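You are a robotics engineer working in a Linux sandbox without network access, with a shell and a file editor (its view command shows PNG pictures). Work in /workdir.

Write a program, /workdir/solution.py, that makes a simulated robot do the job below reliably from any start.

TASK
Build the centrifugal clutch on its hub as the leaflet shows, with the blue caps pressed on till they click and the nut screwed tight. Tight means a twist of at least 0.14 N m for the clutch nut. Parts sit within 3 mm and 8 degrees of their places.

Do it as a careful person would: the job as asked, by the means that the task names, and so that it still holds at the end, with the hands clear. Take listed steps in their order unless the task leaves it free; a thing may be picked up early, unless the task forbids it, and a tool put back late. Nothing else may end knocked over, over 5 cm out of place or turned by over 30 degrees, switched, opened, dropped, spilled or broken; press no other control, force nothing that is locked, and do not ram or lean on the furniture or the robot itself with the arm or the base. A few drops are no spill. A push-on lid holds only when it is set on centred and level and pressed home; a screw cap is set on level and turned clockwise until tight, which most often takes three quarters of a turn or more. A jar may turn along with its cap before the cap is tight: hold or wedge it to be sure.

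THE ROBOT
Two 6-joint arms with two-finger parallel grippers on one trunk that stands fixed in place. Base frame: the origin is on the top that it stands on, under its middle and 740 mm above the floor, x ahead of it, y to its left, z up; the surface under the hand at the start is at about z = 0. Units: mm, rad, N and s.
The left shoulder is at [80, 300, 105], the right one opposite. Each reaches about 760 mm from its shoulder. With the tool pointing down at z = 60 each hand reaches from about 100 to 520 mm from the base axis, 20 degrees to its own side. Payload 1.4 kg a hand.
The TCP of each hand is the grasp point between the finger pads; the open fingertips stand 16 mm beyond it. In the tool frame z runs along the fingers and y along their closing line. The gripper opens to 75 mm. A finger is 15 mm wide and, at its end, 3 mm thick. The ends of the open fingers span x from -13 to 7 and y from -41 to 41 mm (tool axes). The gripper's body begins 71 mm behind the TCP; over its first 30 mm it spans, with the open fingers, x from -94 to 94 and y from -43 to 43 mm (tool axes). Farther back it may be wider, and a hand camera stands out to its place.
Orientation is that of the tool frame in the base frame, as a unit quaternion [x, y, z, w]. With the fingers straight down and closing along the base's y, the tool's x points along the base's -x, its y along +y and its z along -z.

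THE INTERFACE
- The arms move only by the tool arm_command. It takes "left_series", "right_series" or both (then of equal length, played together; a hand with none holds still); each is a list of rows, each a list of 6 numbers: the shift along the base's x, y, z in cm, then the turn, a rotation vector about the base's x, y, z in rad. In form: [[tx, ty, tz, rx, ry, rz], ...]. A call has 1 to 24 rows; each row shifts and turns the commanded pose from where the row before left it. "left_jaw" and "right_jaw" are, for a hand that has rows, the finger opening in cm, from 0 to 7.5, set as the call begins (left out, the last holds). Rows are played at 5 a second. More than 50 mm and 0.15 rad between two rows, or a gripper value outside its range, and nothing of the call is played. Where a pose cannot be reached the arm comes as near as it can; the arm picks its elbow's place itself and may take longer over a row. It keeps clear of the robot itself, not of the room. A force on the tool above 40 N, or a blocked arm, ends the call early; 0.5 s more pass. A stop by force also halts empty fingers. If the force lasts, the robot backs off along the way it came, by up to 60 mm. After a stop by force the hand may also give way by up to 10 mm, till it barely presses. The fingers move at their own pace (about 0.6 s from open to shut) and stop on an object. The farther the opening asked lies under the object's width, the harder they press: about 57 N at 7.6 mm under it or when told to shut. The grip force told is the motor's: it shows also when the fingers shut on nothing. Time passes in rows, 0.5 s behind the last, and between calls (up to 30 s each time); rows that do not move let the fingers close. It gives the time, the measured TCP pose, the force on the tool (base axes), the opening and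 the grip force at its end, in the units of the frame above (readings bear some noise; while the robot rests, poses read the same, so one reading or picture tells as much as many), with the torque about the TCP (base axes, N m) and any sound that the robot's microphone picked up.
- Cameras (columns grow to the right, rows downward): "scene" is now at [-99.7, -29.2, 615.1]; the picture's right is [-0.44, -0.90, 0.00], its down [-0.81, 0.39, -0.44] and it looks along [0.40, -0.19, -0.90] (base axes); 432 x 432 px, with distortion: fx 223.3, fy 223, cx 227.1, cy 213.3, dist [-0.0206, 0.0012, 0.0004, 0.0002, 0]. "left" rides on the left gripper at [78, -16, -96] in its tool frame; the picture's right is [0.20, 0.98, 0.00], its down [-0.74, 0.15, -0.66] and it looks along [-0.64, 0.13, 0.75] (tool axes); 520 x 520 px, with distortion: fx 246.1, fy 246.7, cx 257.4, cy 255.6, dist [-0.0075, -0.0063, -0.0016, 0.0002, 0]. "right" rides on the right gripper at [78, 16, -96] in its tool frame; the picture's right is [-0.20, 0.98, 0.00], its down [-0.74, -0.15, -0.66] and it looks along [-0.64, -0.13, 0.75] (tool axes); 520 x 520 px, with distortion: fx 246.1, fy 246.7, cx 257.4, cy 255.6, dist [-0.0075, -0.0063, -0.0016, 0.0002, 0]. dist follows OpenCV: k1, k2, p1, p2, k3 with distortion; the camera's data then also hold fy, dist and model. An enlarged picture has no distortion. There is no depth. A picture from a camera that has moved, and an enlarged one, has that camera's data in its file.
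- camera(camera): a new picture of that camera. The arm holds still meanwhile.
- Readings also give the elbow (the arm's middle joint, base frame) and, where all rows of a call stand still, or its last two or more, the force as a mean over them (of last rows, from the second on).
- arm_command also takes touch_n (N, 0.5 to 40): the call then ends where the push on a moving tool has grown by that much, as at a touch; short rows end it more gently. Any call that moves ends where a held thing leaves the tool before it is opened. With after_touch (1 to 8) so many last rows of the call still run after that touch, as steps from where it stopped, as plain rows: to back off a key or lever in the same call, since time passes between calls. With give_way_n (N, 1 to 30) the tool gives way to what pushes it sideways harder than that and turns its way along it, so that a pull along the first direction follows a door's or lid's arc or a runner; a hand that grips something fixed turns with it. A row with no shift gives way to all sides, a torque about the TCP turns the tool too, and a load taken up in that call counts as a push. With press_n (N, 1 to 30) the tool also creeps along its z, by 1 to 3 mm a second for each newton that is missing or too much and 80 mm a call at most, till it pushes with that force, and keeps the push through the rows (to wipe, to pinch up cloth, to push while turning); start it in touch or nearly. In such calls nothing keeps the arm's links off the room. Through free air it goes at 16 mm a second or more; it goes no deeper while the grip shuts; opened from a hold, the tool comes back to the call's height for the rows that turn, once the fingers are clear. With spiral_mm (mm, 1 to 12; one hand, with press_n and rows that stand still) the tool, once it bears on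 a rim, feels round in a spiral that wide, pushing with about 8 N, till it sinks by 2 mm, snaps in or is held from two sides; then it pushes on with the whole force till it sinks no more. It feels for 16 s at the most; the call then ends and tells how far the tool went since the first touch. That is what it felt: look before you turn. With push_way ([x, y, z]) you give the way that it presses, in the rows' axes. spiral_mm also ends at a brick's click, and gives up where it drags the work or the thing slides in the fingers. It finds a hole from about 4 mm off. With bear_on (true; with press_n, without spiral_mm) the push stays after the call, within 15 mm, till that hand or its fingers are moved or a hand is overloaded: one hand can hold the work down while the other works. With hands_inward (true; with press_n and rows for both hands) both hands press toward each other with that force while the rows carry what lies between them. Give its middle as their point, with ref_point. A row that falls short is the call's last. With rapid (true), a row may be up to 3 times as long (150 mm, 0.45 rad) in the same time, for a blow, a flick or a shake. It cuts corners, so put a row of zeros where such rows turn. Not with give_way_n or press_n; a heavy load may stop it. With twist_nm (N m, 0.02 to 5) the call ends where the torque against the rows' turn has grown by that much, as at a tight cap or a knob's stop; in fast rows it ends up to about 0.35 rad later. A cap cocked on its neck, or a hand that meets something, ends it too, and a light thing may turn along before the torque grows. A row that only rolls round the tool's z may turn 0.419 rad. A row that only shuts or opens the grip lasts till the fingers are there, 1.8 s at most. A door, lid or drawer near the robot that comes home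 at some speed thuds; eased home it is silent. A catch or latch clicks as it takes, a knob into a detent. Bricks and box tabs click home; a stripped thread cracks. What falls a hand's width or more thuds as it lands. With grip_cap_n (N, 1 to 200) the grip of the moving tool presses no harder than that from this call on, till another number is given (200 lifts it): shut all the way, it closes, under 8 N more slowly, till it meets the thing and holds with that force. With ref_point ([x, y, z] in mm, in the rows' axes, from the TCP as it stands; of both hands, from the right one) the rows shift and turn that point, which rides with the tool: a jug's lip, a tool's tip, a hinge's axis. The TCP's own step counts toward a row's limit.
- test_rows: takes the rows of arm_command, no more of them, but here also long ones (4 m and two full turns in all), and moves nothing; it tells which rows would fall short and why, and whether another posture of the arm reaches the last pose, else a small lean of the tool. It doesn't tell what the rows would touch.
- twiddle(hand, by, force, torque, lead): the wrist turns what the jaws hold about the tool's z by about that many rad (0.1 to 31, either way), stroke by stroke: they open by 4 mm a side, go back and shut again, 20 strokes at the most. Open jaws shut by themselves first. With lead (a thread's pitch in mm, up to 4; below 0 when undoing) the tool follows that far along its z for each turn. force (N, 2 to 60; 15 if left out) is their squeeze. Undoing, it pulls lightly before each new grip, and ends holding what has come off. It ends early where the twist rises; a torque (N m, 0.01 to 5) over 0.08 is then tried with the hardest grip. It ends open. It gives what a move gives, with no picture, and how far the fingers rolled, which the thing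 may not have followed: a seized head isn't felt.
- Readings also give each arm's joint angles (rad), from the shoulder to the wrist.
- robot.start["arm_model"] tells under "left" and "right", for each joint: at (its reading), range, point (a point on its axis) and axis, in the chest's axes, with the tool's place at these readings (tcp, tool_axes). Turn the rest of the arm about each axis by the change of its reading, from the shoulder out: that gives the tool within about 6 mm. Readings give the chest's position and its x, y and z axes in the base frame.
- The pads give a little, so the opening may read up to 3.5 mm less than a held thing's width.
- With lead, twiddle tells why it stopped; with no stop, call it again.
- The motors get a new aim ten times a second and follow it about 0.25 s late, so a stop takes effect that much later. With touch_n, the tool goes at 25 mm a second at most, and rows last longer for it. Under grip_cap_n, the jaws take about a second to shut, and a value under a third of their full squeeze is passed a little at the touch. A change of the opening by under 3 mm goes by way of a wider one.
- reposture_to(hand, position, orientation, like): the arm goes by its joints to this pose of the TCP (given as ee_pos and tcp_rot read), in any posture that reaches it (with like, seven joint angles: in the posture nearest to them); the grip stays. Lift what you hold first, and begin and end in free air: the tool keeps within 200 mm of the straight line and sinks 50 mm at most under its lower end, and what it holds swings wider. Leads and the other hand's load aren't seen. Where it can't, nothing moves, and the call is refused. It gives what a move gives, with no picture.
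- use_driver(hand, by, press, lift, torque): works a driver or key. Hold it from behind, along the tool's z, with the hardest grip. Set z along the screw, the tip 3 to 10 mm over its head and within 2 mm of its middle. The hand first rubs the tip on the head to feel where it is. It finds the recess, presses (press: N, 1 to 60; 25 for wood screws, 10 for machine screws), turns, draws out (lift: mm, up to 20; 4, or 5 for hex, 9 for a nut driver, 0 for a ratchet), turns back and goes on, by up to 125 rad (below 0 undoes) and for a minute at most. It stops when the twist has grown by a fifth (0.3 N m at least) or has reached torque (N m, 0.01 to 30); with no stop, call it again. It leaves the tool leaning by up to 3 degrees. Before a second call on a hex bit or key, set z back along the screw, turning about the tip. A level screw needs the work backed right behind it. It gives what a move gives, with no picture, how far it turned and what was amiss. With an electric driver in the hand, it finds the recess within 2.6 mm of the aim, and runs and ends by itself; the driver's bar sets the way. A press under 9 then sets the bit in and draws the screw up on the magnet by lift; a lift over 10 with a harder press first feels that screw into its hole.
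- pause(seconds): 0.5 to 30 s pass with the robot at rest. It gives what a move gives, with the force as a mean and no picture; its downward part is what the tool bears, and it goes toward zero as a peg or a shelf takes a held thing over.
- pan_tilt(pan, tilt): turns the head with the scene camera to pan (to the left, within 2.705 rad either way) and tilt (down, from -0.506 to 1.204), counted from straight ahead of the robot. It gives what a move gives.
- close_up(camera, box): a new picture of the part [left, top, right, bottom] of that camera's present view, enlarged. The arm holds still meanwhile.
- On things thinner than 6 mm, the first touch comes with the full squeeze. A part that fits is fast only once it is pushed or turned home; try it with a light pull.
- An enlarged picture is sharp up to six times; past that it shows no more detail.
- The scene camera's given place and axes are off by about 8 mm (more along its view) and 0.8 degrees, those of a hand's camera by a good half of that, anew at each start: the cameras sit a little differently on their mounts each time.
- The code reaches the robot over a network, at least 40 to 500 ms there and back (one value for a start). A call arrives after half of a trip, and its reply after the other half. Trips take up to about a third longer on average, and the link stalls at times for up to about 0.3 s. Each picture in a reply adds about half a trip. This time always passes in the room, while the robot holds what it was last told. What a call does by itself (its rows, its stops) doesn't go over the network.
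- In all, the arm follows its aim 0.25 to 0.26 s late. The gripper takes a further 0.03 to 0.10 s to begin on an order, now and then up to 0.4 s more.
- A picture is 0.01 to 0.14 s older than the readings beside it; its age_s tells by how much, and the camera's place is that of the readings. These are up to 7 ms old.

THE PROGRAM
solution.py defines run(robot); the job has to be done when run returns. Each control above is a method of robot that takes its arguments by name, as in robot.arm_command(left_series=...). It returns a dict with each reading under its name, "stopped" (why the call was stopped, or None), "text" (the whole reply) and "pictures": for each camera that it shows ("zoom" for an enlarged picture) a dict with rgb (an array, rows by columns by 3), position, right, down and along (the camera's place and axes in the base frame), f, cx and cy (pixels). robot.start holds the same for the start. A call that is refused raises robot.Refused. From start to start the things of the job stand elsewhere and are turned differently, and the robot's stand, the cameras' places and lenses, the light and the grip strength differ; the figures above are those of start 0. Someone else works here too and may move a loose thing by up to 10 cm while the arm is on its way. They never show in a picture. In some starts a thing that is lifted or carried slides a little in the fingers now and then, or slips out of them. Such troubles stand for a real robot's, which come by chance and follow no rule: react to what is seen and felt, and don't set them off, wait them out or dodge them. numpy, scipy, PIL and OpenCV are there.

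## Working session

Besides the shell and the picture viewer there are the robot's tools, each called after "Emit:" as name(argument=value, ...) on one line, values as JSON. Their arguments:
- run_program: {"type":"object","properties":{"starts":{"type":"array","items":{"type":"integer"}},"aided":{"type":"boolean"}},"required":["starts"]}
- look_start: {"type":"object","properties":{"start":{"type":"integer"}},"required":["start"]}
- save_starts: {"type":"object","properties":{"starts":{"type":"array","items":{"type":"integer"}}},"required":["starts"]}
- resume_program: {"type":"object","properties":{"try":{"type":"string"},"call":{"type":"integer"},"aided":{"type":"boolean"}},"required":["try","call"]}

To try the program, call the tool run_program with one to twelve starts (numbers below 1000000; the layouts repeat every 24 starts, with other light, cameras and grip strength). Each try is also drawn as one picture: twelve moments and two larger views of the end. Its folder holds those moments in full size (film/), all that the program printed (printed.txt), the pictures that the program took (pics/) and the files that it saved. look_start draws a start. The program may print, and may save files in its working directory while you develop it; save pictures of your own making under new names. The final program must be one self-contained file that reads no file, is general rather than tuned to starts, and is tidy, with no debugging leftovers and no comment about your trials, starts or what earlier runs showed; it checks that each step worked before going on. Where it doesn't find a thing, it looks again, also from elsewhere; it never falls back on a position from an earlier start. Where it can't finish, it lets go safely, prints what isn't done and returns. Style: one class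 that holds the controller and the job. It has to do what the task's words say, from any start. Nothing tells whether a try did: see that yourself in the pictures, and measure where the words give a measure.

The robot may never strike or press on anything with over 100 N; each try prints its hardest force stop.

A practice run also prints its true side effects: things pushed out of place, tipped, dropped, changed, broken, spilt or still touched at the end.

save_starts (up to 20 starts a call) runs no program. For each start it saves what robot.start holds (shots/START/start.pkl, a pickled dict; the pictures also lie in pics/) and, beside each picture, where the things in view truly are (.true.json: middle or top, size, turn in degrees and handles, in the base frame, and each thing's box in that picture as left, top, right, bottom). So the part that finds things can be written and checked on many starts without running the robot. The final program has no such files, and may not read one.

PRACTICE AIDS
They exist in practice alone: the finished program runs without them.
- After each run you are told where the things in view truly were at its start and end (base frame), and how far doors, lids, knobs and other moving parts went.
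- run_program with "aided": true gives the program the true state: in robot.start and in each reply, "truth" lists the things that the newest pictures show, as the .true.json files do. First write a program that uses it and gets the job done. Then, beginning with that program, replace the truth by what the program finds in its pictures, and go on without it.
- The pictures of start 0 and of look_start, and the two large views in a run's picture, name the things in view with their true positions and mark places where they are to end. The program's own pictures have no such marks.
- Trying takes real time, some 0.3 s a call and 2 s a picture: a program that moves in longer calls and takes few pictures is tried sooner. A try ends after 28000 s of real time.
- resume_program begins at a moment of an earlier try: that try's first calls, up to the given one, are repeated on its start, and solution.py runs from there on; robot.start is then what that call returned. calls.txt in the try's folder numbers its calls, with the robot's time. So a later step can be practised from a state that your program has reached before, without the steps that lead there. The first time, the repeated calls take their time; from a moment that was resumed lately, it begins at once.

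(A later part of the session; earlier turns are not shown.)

```bash
cd /workdir && wc -l src/*.py && cat src/e_job.py
```

```text
  380 src/a_geom.py
  277 src/b_models.py
  109 src/c_arm.py
  216 src/d_survey.py
  906 src/e_job.py
 1888 total


# ---------------------------------------------------------------- the job

HEAD_TILT = 1.1
LEANS = range(-24, 33, 8)
NUT_LEAN = 7
NUT_GRASP = KINDS["nut"].grips[0] @ leaning(NUT_LEAN * DEG)


class ClutchBuilder:
    """Steers the two arms by their cameras and builds the clutch."""

    def __init__(self, robot):
        self.robot = robot
        self.reading = robot.start
        self.arms = [self.new_arm(side) for side in ARM_FEET]
        self.hub = self.head = self.area = None
        self.floors, self.fixtures = [], []
        self.fitted, self.loose, self.runners_up = [], [], []
        self.mishaps, self.mirages = [], []
        self.heard = ""
        self.unsure = False
        self.unchecked_seat = None
        self.relays = 0

    def new_arm(self, side):
        arm = Record(side=side, foot=ARM_FEET[side], error=USUAL_ERROR.copy(), doubt=np.diag(ERROR_SPREAD ** 2),
                     play=0.0, view=make_view(self.robot.start["pictures"][side]), part=None, grasp=None,
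                     width=0, shut=False, resting=False, knows_hub=False)
        arm.aim = self.read_tool(arm)
        arm.mount = inv(arm.view.pose) @ arm.aim
        arm.joints = joints_for(arm.foot, arm.aim)
        return arm

    # ------------------------------------------------------------ moving

    def read_tool(self, arm):
        turn = Rotation.from_quat(self.reading[arm.side + "_tcp_rot"])
        return pose(turn.as_matrix(), self.reading[arm.side + "_ee_pos"])

    def tool(self, arm):
        return true_tool(arm, joints_for(arm.foot, self.read_tool(arm)), arm.error)

    def opening(self, arm):
        return self.reading[arm.side + "_opening"]

    def take_reading(self, arm, reading):
        """What was learnt about one posture fades as the arm leaves it."""
        self.reading, arm.resting = reading, False
        self.heard += "".join(line for line in reading["text"].splitlines() if "heard" in line)
        joints = joints_for(arm.foot, self.read_tool(arm))
        arm.play = np.clip(arm.play - joints[0] + arm.joints[0], -BACKLASH, BACKLASH)
        kept = np.r_[np.ones(18), np.full(6, np.exp(-0.03 - norm(joints - arm.joints) / 0.8))]
        arm.error = arm.error * kept
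        arm.doubt = arm.doubt * np.outer(kept, kept) + np.diag(ERROR_SPREAD ** 2 * (1.00002 - kept ** 2))
        arm.joints = joints

    def play(self, arm, aims, jaw=None, **options):
        """Command these poses, a row each. Returns False if a twist or the arm's reach ended it early."""
        if jaw is not None:
            options[arm.side + "_jaw"], arm.shut = float(np.clip(jaw, 0, 75)) / 10, jaw == 0
        for first in range(0, len(aims), 24):
            way = [arm.aim, *aims[first:first + 24]]
            self.take_reading(arm, self.robot.arm_command(**{arm.side + "_series": rows_along(way)}, **options))
            arm.aim, stopped = way[-1], self.reading["stopped"]
            if stopped or "out of reach" in self.reading["text"]:
                self.take_up_lag(arm)
                if stopped and not ("twist_nm" in options and "torque" in stopped):
                    raise RuntimeError(f"the {arm.side} arm was stopped: {stopped}")
                return False
        return True

    def take_up_lag(self, arm):
        """Count further moves from where the hand has come to rest."""
        note("lag", step_of(inv(arm.aim) @ self.read_tool(arm)))
        arm.aim = self.read_tool(arm)

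    def relax(self, arm):
        """Command the hand to where it is, so that it pushes on nothing."""
        self.play(arm, sweep(arm.foot, joints_for(arm.foot, arm.aim), arm.joints))

    def way_through(self, arm, postures):
        """Poses, a row apart, from the commanded one through these sets of joint angles."""
        postures = [joints_for(arm.foot, arm.aim), *np.clip(postures, *JOINT_RANGE)]
        return np.array([arm.aim] + [T for a, b in zip(postures, postures[1:]) for T in sweep(arm.foot, a, b)])

    def is_allowed(self, arm, postures):
        """Whether the robot would go this way. It is asked where the way leads near its body."""
        way = self.way_through(arm, postures)
        if body_gap(arm, joints_for(arm.foot, way), self.opening(arm)).min() > 35:
            return True
        rows = rows_along(way[np.linspace(0, len(way) - 1, min(len(way), 25)).round().astype(int)])
        return "fall short" not in self.robot.test_rows(**{arm.side + "_series": rows})["text"]

    def glide(self, arm, postures, **options):
        """Move through these sets of joint angles, easing into the last."""
        way = self.way_through(arm, postures)
        nearly = way[-1] @ nudge(0.25 * step_of(inv(way[-1]) @ way[-2]))
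        return self.play(arm, [*way[1:-1], nearly, way[-1], way[-1]], **options)

    def slide(self, arm, by, pace):
        """Shift the commanded pose by so much, no farther than pace in a row."""
        shares = np.r_[np.linspace(0, 1, int(norm(by) / pace) + 2)[1:], 1]
        self.play(arm, [shift(*by * share) @ arm.aim for share in shares])

    def settle(self, arm, point, goal, within, tries=6):
        """Ease the sticking joints on till a point of the tool is at its goal."""
        for _ in range(tries):
            off = goal - apply(self.tool(arm), point)
            if norm(off * [1, 1, 0.5]) < within:
                return
            self.play(arm, [shift(*np.clip(0.8 * off, -4, 4)) @ arm.aim])

    def blocks(self, without=None):
        """Everything that stands on the floors."""
        parts = [part for part in self.loose + self.fitted if part is not without]
        return self.fixtures + [each for part in parts for each in part_blocks(part)]

    def route(self, arm, target, spare):
        """Postures that lead up, across and down to a tool pose, no higher than it takes to stay clear."""
        balls, blocks = hand_balls(self.opening(arm)), self.floors + self.blocks(arm.part)
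        if arm.part:
            sort = KINDS[arm.part.name]
            load = apply(inv(arm.grasp), sort.form.edges[::5, :3])
            balls = np.r_[balls, np.c_[load, np.full(len(load), 2 + sort.sag)]]
        ends, routes = (self.tool(arm), target), []
        for height in min(T[2, 3] for T in ends) + np.arange(0, 260, 15):
            up, down = ([joints_to_reach(arm, raised(arm, T, z, spare)) for z in
                         np.linspace(T[2, 3], max(height, T[2, 3]), int(max(height - T[2, 3], 0) / 35 + 1.99))]
                        for T in ends)
            across = np.linspace(up[-1], down[-1], int(norm(up[-1] - down[-1]) / 0.06) + 2)
            room = min(clearance(true_tool(arm, across, arm.error), balls, blocks).min() - 16,
                       body_gap(arm, across, self.opening(arm)).min() / 20 - 0.5)
< truncated lines 181-672 >
...t(*plan.way) @ part.pose, SURE)

    def let_go(self, arm, opening):
        """Take the load off the fingers, open them and draw them up."""
        arm.part = None
        self.relax(arm)
        if arm.shut:
            self.play(arm, [arm.aim] * 2, jaw=max(opening, self.opening(arm) + 4), grip_cap_n=200)
        self.rise(arm, 6, 14, 30)
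        self.take_up_lag(arm)

    def load_foot(self, arm):
        """The middle of the held part's foot, in the tool frame."""
        return apply(inv(arm.grasp), KINDS[arm.part.name].foot)

    def lower_to(self, arm, height, beyond, within):
        """Lower the held part to a height; where it catches, ease it round under a light push."""
        point = self.load_foot(arm)
        above = apply(self.tool(arm), point)
        self.slide(arm, (height - beyond - apply(true_tool(arm, joints_for(arm.foot, arm.aim), arm.error), point)[2]) * Z, 5)
        for radius in (5, 7.5, None):
            note("lowered", height, apply(self.tool(arm), point)[2], self.reading[arm.side + "_ft_force"], self.opening(arm))
            self.check_grip(arm)
            foot = apply(self.tool(arm), point)
            if foot[2] < height + within:
                return norm((foot - above)[:2]) < 7
            if radius:
                circle = [shift(*polar(radius, angle), 0) @ arm.aim for angle in np.arange(12) * np.pi / 4]
                self.play(arm, circle + [arm.aim])
        return False

    def hover(self, arm, seat, height):
        """Hold the part level and right above its seat, with its foot at a height."""
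        above = shift(0, 0, height - seat[2, 3]) @ seat
        for _ in range(3):
            T = above @ arm.grasp
            self.glide(arm, [joints_to_reach(arm, raised(arm, T, z)) for z in np.linspace(self.tool(arm)[2, 3], T[2, 3], 3)])
            self.sight_load(arm)
            self.sight_hub(arm)
            askew = norm(rotvec(inv(above @ arm.grasp) @ self.tool(arm)))
            if askew < DEG:
                break
        if askew > 4 * DEG:
            raise RuntimeError(f"the {arm.side} arm cannot hold the {arm.part.name} level over its seat")
        self.settle(arm, self.load_foot(arm), apply(above, KINDS[arm.part.name].foot), 0.6)
        note("settled", step_of(inv(above) @ self.tool(arm) @ inv(arm.grasp)))

    def set_down(self, arm, place, grasp):
        """Stand the held part on the bench, with the hand as it is in that grasp."""
        part, target = arm.part, self.best_turn(arm, place, grasp, 15) @ grasp
        sag = KINDS[part.name].sag
        self.travel(arm, shift(0, 0, 18 + sag) @ target)
        self.check_grip(arm)
        self.slide(arm, (target[2, 3] - self.tool(arm)[2, 3] - 4 - sag / 2) * Z, 6)
        note("SETDOWN", angle_between((self.tool(arm) @ inv(arm.grasp))[:3, 2], Z) / DEG, lowest(Record(name=part.name, pose=self.tool(arm) @ inv(arm.grasp))), self.tool(arm)[2, :3], self.reading[arm.side + "_ft_force"])
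        self.let_go(arm, arm.width + 11)
        self.remember(part.name, place, 1 if upright(part) and not self.unsure else SURE)

    def put_on(self, plan):
        """Lower the held part onto its seat, let it go and see how it sits."""
        arm, part, step = plan.arm, plan.part, STEPS[plan.part.name]
        height, nut = plan.place[2, 3], part.name == "nut"
        lift = KINDS[part.name].sag - height
        seat = self.stroke(arm)[0] if nut else self.best_turn(arm, plan.place, arm.grasp, step.entries[0] + 4 + lift)
        high = shift(0, 0, SHAFT_TOP + 14 + lift) @ seat @ arm.grasp
        self.travel(arm, raised(arm, high, high[2, 3]))
        if KINDS[part.name].span > 30:
            self.sight_load(arm)
        self.check_grip(arm)
        self.sight_hub(arm)
        self.heard, self.unchecked_seat = "", self.free_seats(part.name)[plan.index]
        for nearer in (0, 0, 1.5, -1.5):  # a camera judges worst how far away a thing is
            self.hover(arm, shift(*nearer * unit(high[:2, 0]), 0) @ seat, step.entries[0] + 2.5)
            if self.start_thread(arm) if nut else all(self.lower_to(arm, entry - 4, 6, 0.5) for entry in step.entries):
                break
            self.rise(arm, 0, 10)
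        else:
            raise RuntimeError(f"the {part.name} does not go on")
        if not nut:
            self.lower_to(arm, height + step.short, 7, 3)
        self.let_go(arm, arm.width + (3 if part.name == "shoe" else 5))  # inside a shoe, a finger is near the shaft
        if not self.inspect(arm, part.name):
            raise RuntimeError(f"the {part.name} is not seen on its seat")

    def inspect(self, arm, name):
        """Look for a part on the seat last worked at. It counts as fitted if it sits right, and else as still loose."""
        seat, leeway = self.unchecked_seat, STEPS[name].short * (name == "nut")
        right = Record(name=name, pose=self.hub @ STEPS[name].seats[seat], seat=seat, clicked=self.clicked())
        part = Record(name=name, pose=shift(0, 0, leeway) @ right.pose)
        self.sight_hub(arm, right)
        if not self.sight_part(arm, part, 2.5, any_turn=name != "plate"):
            return False
        if name == "washer" and any(self.sight_part(arm, each, 0.5) for each in self.fitted if each.name == "bearing"):
            return False  # a washer would hide the bearing: that was the drum's boss
        off, self.unchecked_seat = middle(part) - middle(right), None
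        note("INSPECT", name, off, angle_between(part.pose[:3, 2], Z) / DEG)
        if norm(off[:2]) < 5 and off[2] < 4 + leeway and part.pose[2, 2] > np.cos(7 * DEG):
            right.pose = part.pose if name == "nut" else right.pose
            self.fitted.append(right)
        else:
            self.remember(name, part.pose, 1)
        return True

    # ------------------------------------------------------------ the caps and the nut

    def clicked(self):
        """Whether a cap was heard to snap on, and not to pop off again."""
        return max(self.heard.rfind("snap"), self.heard.rfind("click")) > self.heard.rfind("pop")

    def press_cap(self, cap):
        """Press a cap with the shut fingertips till it clicks, or firmly if it has clicked before."""
        targets = cap.pose @ turns_of(ROUND) @ leaning(0, (KINDS["cap"].height + 5) * Z)
        arm = min(self.arms, key=lambda arm: self.pose_costs(arm, targets, 3, 6, cap).min() + arm.resting)
        self.take_over(arm)
        target, self.heard = targets[self.pose_costs(arm, targets, 3, 6, cap).argmin()], ""
        self.travel(arm, shift(0, 0, 6) @ target, jaw=3)
        self.sight_hub(arm)
        self.glide(arm, [joints_to_reach(arm, target)])
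        self.settle(arm, BETWEEN_TIPS, apply(target, BETWEEN_TIPS), 1)
        idle = self.reading[arm.side + "_ft_force"][2]
        for _ in range(10):
            self.slide(arm, -7 * Z, 3)
            note("pressed", step_of(inv(target) @ self.tool(arm)), self.reading[arm.side + "_ft_force"])
            if self.clicked() or abs(self.reading[arm.side + "_ft_force"][2] - idle) > (12 if cap.clicked else 20):
                break
        self.rise(arm, 0, 10, 20)
        cap.clicked |= self.clicked()
        if not cap.clicked:
            raise RuntimeError("a cap has not clicked")
        return True

    def turn_nut(self, arm, seats, height, **options):
        """Lead the fingers through these turns of the nut, with its foot at a height."""
        joints = joints_to_reach(arm, shift(0, 0, height - seats[0][2, 3]) @ seats @ arm.grasp)
        return self.play(arm, [tool_at(arm.foot, each) for each in np.clip(joints, *JOINT_RANGE)], **options)

    def start_thread(self, arm):
        """Set the nut on the shaft, give it a first turn, and try with a light pull whether it has caught."""
        stroke = self.stroke(arm)
        stroke = stroke[norm((stroke @ arm.grasp - self.tool(arm))[:, :3, 0]).argmin():]
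        top = stroke[0][2, 3] + STEPS["nut"].short
        self.lower_to(arm, top, 4, 1.5)
        if self.turn_nut(arm, stroke, top - 4, twist_nm=0.3):
            self.slide(arm, 12 * Z, 6)
            note("pulled", apply(self.tool(arm), self.load_foot(arm))[2], self.reading[arm.side + "_ft_force"])
            if apply(self.tool(arm), self.load_foot(arm))[2] < top + 3.5:
                return True
        done = norm((stroke @ arm.grasp - self.tool(arm))[:, :3, 0]).argmin()
        self.turn_nut(arm, stroke[done::-1], top + 6)
        return False

    def tighten(self, nut):
        """Run the nut down stroke by stroke till it stands firm against the wrist."""
        arm = self.screwing_arm()
        self.take_over(arm)
        stroke, arm.grasp = self.stroke(arm), NUT_GRASP
        self.travel(arm, raised(arm, stroke[0] @ arm.grasp, SHAFT_TOP + 42))
        self.play(arm, [arm.aim], jaw=32, grip_cap_n=200)
        self.sight_hub(arm)
        self.glide(arm, [joints_to_reach(arm, raised(arm, stroke[0] @ arm.grasp, nut.pose[2, 3] + up)) for up in (36, 28, 21)])
        at, limit, idle = 0, 0.25, 0.05
        for _ in range(40):
            self.sight_part(arm, nut, 1, any_turn=True)
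            height = np.clip(nut.pose[2, 3], stroke[0][2, 3], stroke[0][2, 3] + 8) - PITCH / 2
            start = np.abs(wrap(heading(stroke[:12, :2, 0].T) - heading(nut.pose[:, 0]), np.pi / 3)).argmin()
            back = np.linspace(at, start, abs(at - start) // 4 + 2).round().astype(int)
            self.turn_nut(arm, stroke[[*back[1:], start]], height, rapid=True)
            self.take_up_lag(arm)
            self.turn_nut(arm, stroke[[start]], height, jaw=0)
            if abs(self.opening(arm) - KINDS["nut"].width) > 4:
                raise RuntimeError("the nut is not between the fingers")
            tight = False
            if self.turn_nut(arm, stroke[start + 1:], height, twist_nm=limit):
                idle = self.reading[arm.side + "_torque"][2]
            else:
                self.play(arm, [self.hub @ spin(-turn * DEG) @ inv(self.hub) @ arm.aim for turn in (3.5, 7, 7, 7)])
                tight, limit = self.reading[arm.side + "_torque"][2] - idle > TIGHT, min(limit + 0.03, 0.4)
            note("stroke", start, nut.pose[2, 3], self.opening(arm), idle, self.reading[arm.side + "_torque"][2], self.reading[arm.side + "_ft_force"])
            nut.pose = pose(self.tool(arm) @ inv(arm.grasp), apply(self.hub, height * Z))
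            if tight:
                self.let_go(arm, 32)
                return True
            self.play(arm, [arm.aim], jaw=32)
            at = norm((stroke - nut.pose)[:, :3, 0]).argmin()
        raise RuntimeError("the nut does not get tight")

    # ------------------------------------------------------------ the whole job

    def clear_hands(self):
        """Set down what a hand still holds, and open fingers that are shut on something."""
        for arm in self.arms:
            if arm.part and self.opening(arm) > 3:
                places = self.free_places(arm.part.name, tipping(arm.part.pose))
                self.set_down(arm, min(places, key=lambda place: self.pose_costs(
                    arm, place @ KINDS[arm.part.name].turns @ arm.grasp, self.opening(arm), 15).min()), arm.grasp)
            elif not arm.resting:
                self.let_go(arm, 20)

    def insist(self, action, *arguments, tries):
        """Repeat an action till it has worked. After a mishap, clear the hands and trust nothing seen before."""
        for _ in range(tries):
            try:
                if self.unsure:
                    self.clear_hands()
                if action(*arguments):
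                    self.mishaps, self.relays, self.unsure = [], 0, False
                    return True
            except (RuntimeError, self.robot.Refused) as trouble:
                print(f"Trying again: {trouble}.")
                note("TROUBLE", trouble)
                self.mishaps += [self.tool(arm) for arm in self.arms if not arm.resting]
                self.unsure = True
        return False

    def free_up(self, part):
        """Look closely at a part that no hand can take, and if it is so, draw it away from there."""
        if not part.by_hand:
            part.merit = SURE
            return
        plan = self.plan_drag(part)
        if plan.cost == np.inf:
            self.forget(part)
            self.mirages.append(part)
            raise RuntimeError(f"no hand gets at a {part.name}")
        self.drag(plan)

    def fit_one(self, name, left):
        """Do the next thing that it takes to fit a part of this kind. Returns whether only so many seats are left."""
        if self.unchecked_seat is not None:
            point = apply(self.hub @ STEPS[name].seats[self.unchecked_seat], KINDS[name].middle)
            arm = self.nearest_arm(point)
            self.look_at(arm, point)
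            self.inspect(arm, name)
            self.unchecked_seat = None
        if len(self.free_seats(name)) > left:
            parts, self.unsure = self.seek(name), False
            direct = self.plan_fitting(parts)
            plan = direct if direct.cost < 4 else cheapest([direct, self.plan_relay(parts, 0), self.plan_relay(parts, 90)])
            note("PLAN", name, direct.cost, plan.cost)
            if plan.cost == np.inf:
                self.free_up(parts[0])
            elif self.pick(plan):
                if plan is direct:
                    self.put_on(plan)
                else:
                    self.relays += upright(plan.part)
                    self.set_down(plan.arm, plan.place, plan.arm.grasp if upright(plan.part) else plan.putting)
        return len(self.free_seats(name)) <= left

    def build(self):
        """Follow the leaflet. Returns what is not done."""
        if self.hub is None:
            for arm in self.arms:
                self.find_fingers(arm)
            if not self.insist(self.find_hub, tries=3):
                return ["the hub was not found, so nothing is built"]
        undone = []
        for name, step in STEPS.items():
            for left in reversed(range(len(step.seats))):
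                if len(self.free_seats(name)) <= left:
                    continue
                checkpoint(self)
                if not self.insist(self.fit_one, name, left, tries=12):
                    return undone + [f"{each}: {len(self.free_seats(each))} not fitted" for each in STEPS if self.free_seats(each)]
                if name == "cap" and not (self.insist(self.press_cap, self.fitted[-1], tries=3) or self.fitted[-1].clicked):
                    undone.append("a cap was pressed but not heard to click")
        checkpoint(self)
        if not self.insist(self.tighten, self.fitted[-1], tries=4):
            undone.append("the nut is not tight")
        return undone

    def withdraw(self):
        self.rest()
        return True


def run(robot):
    builder = ClutchBuilder(robot)
    undone = builder.build()
    builder.insist(builder.withdraw, tries=4)
    print("Not done: " + "; ".join(undone) + "." if undone else "The clutch is built.")
```

```bash
cd /workdir && sed -n 128,380p src/e_job.py
```

```text
        for height in min(T[2, 3] for T in ends) + np.arange(0, 260, 15):
            up, down = ([joints_to_reach(arm, raised(arm, T, z, spare)) for z in
                         np.linspace(T[2, 3], max(height, T[2, 3]), int(max(height - T[2, 3], 0) / 35 + 1.99))]
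                        for T in ends)
            across = np.linspace(up[-1], down[-1], int(norm(up[-1] - down[-1]) / 0.06) + 2)
            room = min(clearance(true_tool(arm, across, arm.error), balls, blocks).min() - 16,
                       body_gap(arm, across, self.opening(arm)).min() / 20 - 0.5)
            routes.append(Record(cost=-room, postures=up[1:] + down[::-1]))
            if room > 0 and self.is_allowed(arm, routes[-1].postures):
                return routes[-1].postures
        routes = [route.postures for route in sorted(routes, key=lambda route: route.cost)[:5]]
        return next((postures for postures in routes if self.is_allowed(arm, postures)), routes[0])

    def travel(self, arm, target, **options):
        arrived = any(self.glide(arm, self.route(arm, target, spare), **options) for spare in (0.01, 0.07, 0.15))
        lag = step_of(inv(arm.aim) @ self.read_tool(arm))
        if not arrived or norm(lag[:3]) > (28 if arm.part else 18) or norm(lag[3:]) > 6 * DEG:
            note("LAG", lag)
            self.relax(arm)
            self.mishaps.append(target)
            raise RuntimeError(f"the {arm.side} arm does not get to its goal")
        self.take_up_lag(arm)

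    def rise(self, arm, *heights):
        T = self.tool(arm)
        self.glide(arm, [joints_to_reach(arm, raised(arm, T, T[2, 3] + height)) for height in heights])

    def rest(self, but=None):
        """Lift the arms out of each other's way and out of the head's view."""
        for arm in self.arms:
            if arm is not but and not arm.resting:
                self.travel(arm, true_tool(arm, REST, arm.error))
                arm.resting = True

    # ------------------------------------------------------------ looking with a hand

    def enlarge(self, camera, whole, pixels):
        """A close-up of the part of a camera's view that holds these pixels."""
        full = len(whole.rgb)
        low, high = np.clip([pixels.min(0), pixels.max(0)], 0, full)
        size = int(np.clip((high - low).max(), np.ceil(full / 6), full))
        left, top = np.clip((low + high - size) / 2, 0, full - size).astype(int).tolist()
        reply = self.robot.close_up(camera=camera, box=[left, top, left + size, top + size])
        return make_view(reply["pictures"]["zoom"])

    def hand_view(self, arm, form, T, margin):
        """A close-up of a shape at T (camera frame)."""
        points = apply(T, form.edges[:, :3])
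        pixels = project(arm.view, np.r_[points - margin * (X + Y), points + margin * (X + Y)])
        return self.enlarge(arm.side, arm.view, pixels)

    def hand(self, arm):
        """The shape of the hand and its pose before its own camera."""
        opening = self.opening(arm)
        return shape(hulls=[*both_fingers(FINGER_TIP, opening), *both_fingers(FINGER_ROOT, opening), PALM]), arm.mount

    def mask_hand(self, arm, view):
        for hull in self.hand(arm)[0].hulls:
            corners = cv2.convexHull(np.int32(project(view, apply(arm.mount, hull))))
            cv2.polylines(cv2.fillConvexPoly(view.masked, corners, 1), [corners], True, 1, int(view.f / 100) + 1)

    def find_fingers(self, arm):
        """Learn from the open fingertips how the camera sits on the hand."""
        fingers = shape(hulls=both_fingers(FINGER_TIP, self.opening(arm)))
        view = self.enlarge(arm.side, arm.view, project(arm.view, arm.mount[:3, 3]) + [[-105], [105]])
        found = locate(view, fingers, [shift(0, 0, depth) @ arm.mount for depth in range(-14, 15, 2)],
                       12, 0.5, [5, 5, 5, 0.003, 0.003, 0.003])
        trace(view, "fingers", fingers, found, arm.mount)
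        if found.score > 0.5:
            arm.mount = found.pose

    def sight(self, arm, form, where, spread, grain, others, turns, least):
        """Find a shape that should be at where, within spread, and correct the arm's error by it.

        Returns its pose, or None if it is not seen there.
        """
        read = joints_for(arm.foot, self.read_tool(arm))

        def expected(error):
            return arm.mount @ inv(true_tool(arm, read, error)) @ where

        guess = expected(arm.error)
        slope = np.array([step_of(inv(guess) @ expected(arm.error + step)) for step in np.eye(24) * 1e-4]).T / 1e-4
        doubt = slope @ arm.doubt @ slope.T + np.diag(np.square(spread))
        vague = np.sqrt(np.linalg.eigvalsh(doubt[:3, :3])[-1])
        radius = 3 * vague + 3
        view = self.hand_view(arm, form, guess, radius)
        self.mask_hand(arm, view)
        others = [(other, guess @ inv(where) @ T) for other, T in others]
        if arm.part:
            others.append((KINDS[arm.part.name].form, arm.mount @ inv(arm.grasp)))
        depths = np.arange(-int(vague / 2.5), int(vague / 2.5) + 1) * 5
        guesses = [shift(*unit(guess[:3, 3]) * depth) @ guess @ spin(turn) for depth in depths for turn in turns]
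        leeway = 2 * doubt + np.diag([1, 1, 1, 1e-4, 1e-4, 1e-4])
        found = locate(view, form, guesses, radius, grain, leeway, others, keep=4)
        if len(turns) > 3:
            found = best(fit(view, form, found.pose @ spin(turn), leeway, 2 * grain * view.f / guess[2, 3], others) for turn in turns)
            period = len(turns) * (turns[1] - turns[0])
            found.pose = found.pose @ spin(-period * np.round(rotvec(inv(guess) @ found.pose)[2] / period))
            found = fit(view, form, found.pose, leeway, 3, others)
        trace(view, "sight %.1f" % vague, form, found, guess, others)
        if found.score < least or found.shown < (0.03 if form is HUB else 0.08):
            return None
        gain = arm.doubt @ slope.T @ np.linalg.solve(np.eye(6) + found.info @ doubt, found.info)
        arm.error = arm.error + gain @ step_of(inv(guess) @ found.pose)
        arm.doubt = arm.doubt - gain @ slope @ arm.doubt
        arm.doubt = (arm.doubt + arm.doubt.T) / 2
        return true_tool(arm, read, arm.error) @ inv(arm.mount) @ found.pose

    def built(self, base, without=None):
        return [(base, self.hub)] + [(KINDS[part.name].form, part.pose) for part in self.fitted if part is not without]

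    def sight_hub(self, arm, *covers):
        """Correct the arm's error by the hub. A first, wide search also goes by the large parts on it."""
        form, others = HUB, []
        for part in (*self.fitted, *covers):
            if part.name in ("plate", "drum") and not arm.knows_hub:
                form = join(form, lifted(KINDS[part.name].form, part.pose[2, 3]))
            else:
                others.append((KINDS[part.name].form, part.pose))
        spread = [0.1, 0.1, 0.2, 0.002, 0.002, 0.002]
        turns, least = ([0], 0.45) if arm.knows_hub else (np.array([-3, 0, 3]) * DEG, 0.6)
        if self.sight(arm, form, self.hub, spread, 1.5, others, turns, least) is None:
            arm.doubt, arm.knows_hub = np.diag(ERROR_SPREAD ** 2), False
            raise RuntimeError(f"the {arm.side} hand does not find the hub")
        arm.knows_hub = True

    def sight_part(self, arm, part, spread, any_turn=False):
        """Measure the pose of a part that should be within spread of where it was. Returns whether it is seen."""
        sort, folds = KINDS[part.name], len(KINDS[part.name].turns)
        any_turn = any_turn and 1 < folds < ROUND and upright(part)
        turns = (fractions(60 // folds | 1, 1) - 0.5) * 2 * np.pi / folds if any_turn else [0]
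        yaw = 0.3 if any_turn else 1e-3 if folds == ROUND else 0.05
        lean = 0.1 if tipping(part.pose) == 90 or part.name == "washer" else 0.03
        spread = [spread, spread, min(spread, 3) if upright(part) else spread, lean, lean, yaw]
        least = 0.38 if part.name == "damper" else 0.48  # black rubber has faint edges
        seen = self.sight(arm, sort.form, part.pose, spread, sort.grain, self.built(SPINDLE, part), turns, least)
        if seen is not None:
            part.pose = seen
        return seen is not None

    def is_reversed(self, arm, cap):
        """Whether from near by a cap has its closed end the other way round. If so, its pose is put right."""
        guess, flip = arm.mount @ inv(self.tool(arm)) @ cap.pose, pose(rot(X * np.pi), KINDS["cap"].height * Z)
        view = self.hand_view(arm, CAP, guess, 11)
        self.mask_hand(arm, view)
        kept, flipped = (locate(view, CAP, [T], 11, 0.4, [1, 1, 1, 0.03, 0.03, 1e-3]) for T in (guess, guess @ flip))
        note("ends", kept.score, flipped.score)
        if flipped.score < max(kept.score + 0.06, 0.65):
            return False
        cap.pose, cap.merit, cap.by_hand = cap.pose @ flip, flipped.score, True
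        return True

    def sight_load(self, arm):
        """Measure how the part sits between the fingers."""
        sort, guess = KINDS[arm.part.name], arm.mount @ inv(arm.grasp)
        self.check_grip(arm)
        view = self.hand_view(arm, sort.form, guess, 6)
        yaw = 1e-3 if len(sort.turns) == ROUND else 0.05
        spread, hand = [2, 2, 2, 0.03, 0.03, yaw], [self.hand(arm)]
        found = locate(view, sort.form, [guess], 7, sort.grain, spread, hand)
        if found.score < 0.65:
            pivot = arm.mount @ shift(-2, 0, 10)
            turns = [0] if len(sort.turns) == ROUND else range(-12, 13, 4)
            guesses = [pivot @ pose(rot(np.array([0, nod, turn]) * DEG)) @ inv(pivot) @ guess
                       for nod in range(-20, 21, 5) for turn in turns]
            again = locate(view, sort.form, guesses, 7, sort.grain, spread, hand, keep=6)
            found = again if again.score > found.score + 0.08 else found
        trace(view, "load", sort.form, found, guess, [self.hand(arm)])
        if found.score < 0.45:
            raise RuntimeError(f"the {arm.part.name} does not sit right in the fingers")
        arm.grasp = inv(found.pose) @ arm.mount

    def look_at(self, arm, point):
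        """Bring a hand to where its camera sees a point, a little from the side and from as near as is safe."""
        eye = inv(arm.mount)[:3, 3]
        poses = np.array([shift(*point) @ turn @ pose(leaning(lean * DEG)) @ shift(*-eye - far * GAZE)
                          for far in (220, 270, 330, 400, 480) for lean in range(-20, 51, 10) for turn in turns_of(18)])
        rays = riding(poses, eye[None]) - point
        blocks = self.floors + self.blocks()
        costs = self.pose_costs(arm, poses, self.opening(arm), 10) + norm(rays[:, 0]) / 100
        costs += 3 * np.abs(np.arccos(unit(rays)[:, 0, 2]) - 25 * DEG)
        costs += 9 * (clearance(poses, hand_balls(self.opening(arm)), blocks) < 35)
        costs += 3 * (gaps(point + rays * np.linspace(0.1, 1, 16)[:, None], blocks).min(1) < 0)
        self.rest(but=arm)
        self.travel(arm, poses[costs.argmin()])

    def take_over(self, arm):
        """Make room for an arm, and let it learn its error from the hub if it has not yet."""
        self.rest(but=arm)
        if not arm.knows_hub:
            self.look_at(arm, apply(self.hub, DISC_TOP * Z))
            self.sight_hub(arm)

    def nearest_arm(self, point):
        return min(self.arms, key=lambda arm: norm(arm.foot - point))

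    # ------------------------------------------------------------ finding the jig and the parts

    def whole_view(self, camera):
        return make_view(self.robot.camera(camera=camera)["pictures"][camera])

    def tiled_view(self, camera, whole, points, stride):
        """A sharp picture of these points, put together from close-ups so many pixels apart."""
        pixels = project(whole, apply(inv(whole.pose), points))
        pixels = pixels[in_picture(whole, pixels)]
        if not len(pixels):
            raise RuntimeError(f"the {camera} camera does not see the bench")
        corners = np.unique((pixels - pixels.min(0)) // stride, axis=0) * stride + pixels.min(0)
        return stitch(whole, [self.enlarge(camera, whole, corner + [[-3], [stride + 3]]) for corner in corners])

    def find_hub(self):
        """Turn the head to the hub, and learn from the jig how the head's camera truly stands over the bench."""
        self.rest()
        for pan in (0, -0.6, 0.6, -1.2, 1.2):
            self.robot.pan_tilt(pan=pan, tilt=HEAD_TILT)
            near = red_middle(self.whole_view("scene"))
            if near is None:
                continue
            self.robot.pan_tilt(pan=float(heading(near + 400 * X)), tilt=HEAD_TILT)
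            around = np.mgrid[-360:361:30, -360:361:30, 0:1].reshape(3, -1).T
            view = self.tiled_view("scene", self.whole_view("scene"), near + around[norm(around) < 360], 100)
            found = find_jig(view, near)
            trace(view, "jig", JIG, found, found.pose)
            if found.score > 0.6:
                self.hub = on_bench(view.pose @ found.pose)
                self.head = view.pose = self.hub @ inv(found.pose)
                scenery = scenery_blocks(find_leaflet(view, self.hub), self.hub)
                self.area = work_area(self.hub, scenery)
                self.floors, self.fixtures = jig_blocks(self.hub)
                self.fixtures += scenery
                return True
        raise RuntimeError("the hub is nowhere to be seen")

    def free_seats(self, name):
        taken = [part.seat for part in self.fitted if part.name == name]
        return [seat for seat in range(len(STEPS[name].seats)) if seat not in taken]

    def bench_colour(self, whole):
        bare = self.area[gaps(self.area, self.floors[1:]) > 10]
        pixels = project(whole, apply(inv(whole.pose), bare))
        pixels = np.r_[pixels[in_sight(whole, bare, self.blocks())], [whole.lens[:2, 2]]]
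        return np.median(sample(whole.smooth, pixels[None])[0], 0)

    def rank(self, parts):
        """Of each kind, believe in as many of these parts as the clutch still lacks."""
        self.loose, self.runners_up = [], []
        for part in apart(parts):
            lacking = len(self.free_seats(part.name)) > sum(each.name == part.name for each in self.loose)
            (self.loose if lacking else self.runners_up).append(part)

    def remember(self, name, T, merit):
        self.rank(self.loose + self.runners_up + [Record(name=name, pose=T, merit=merit, by_hand=merit > SURE)])
```

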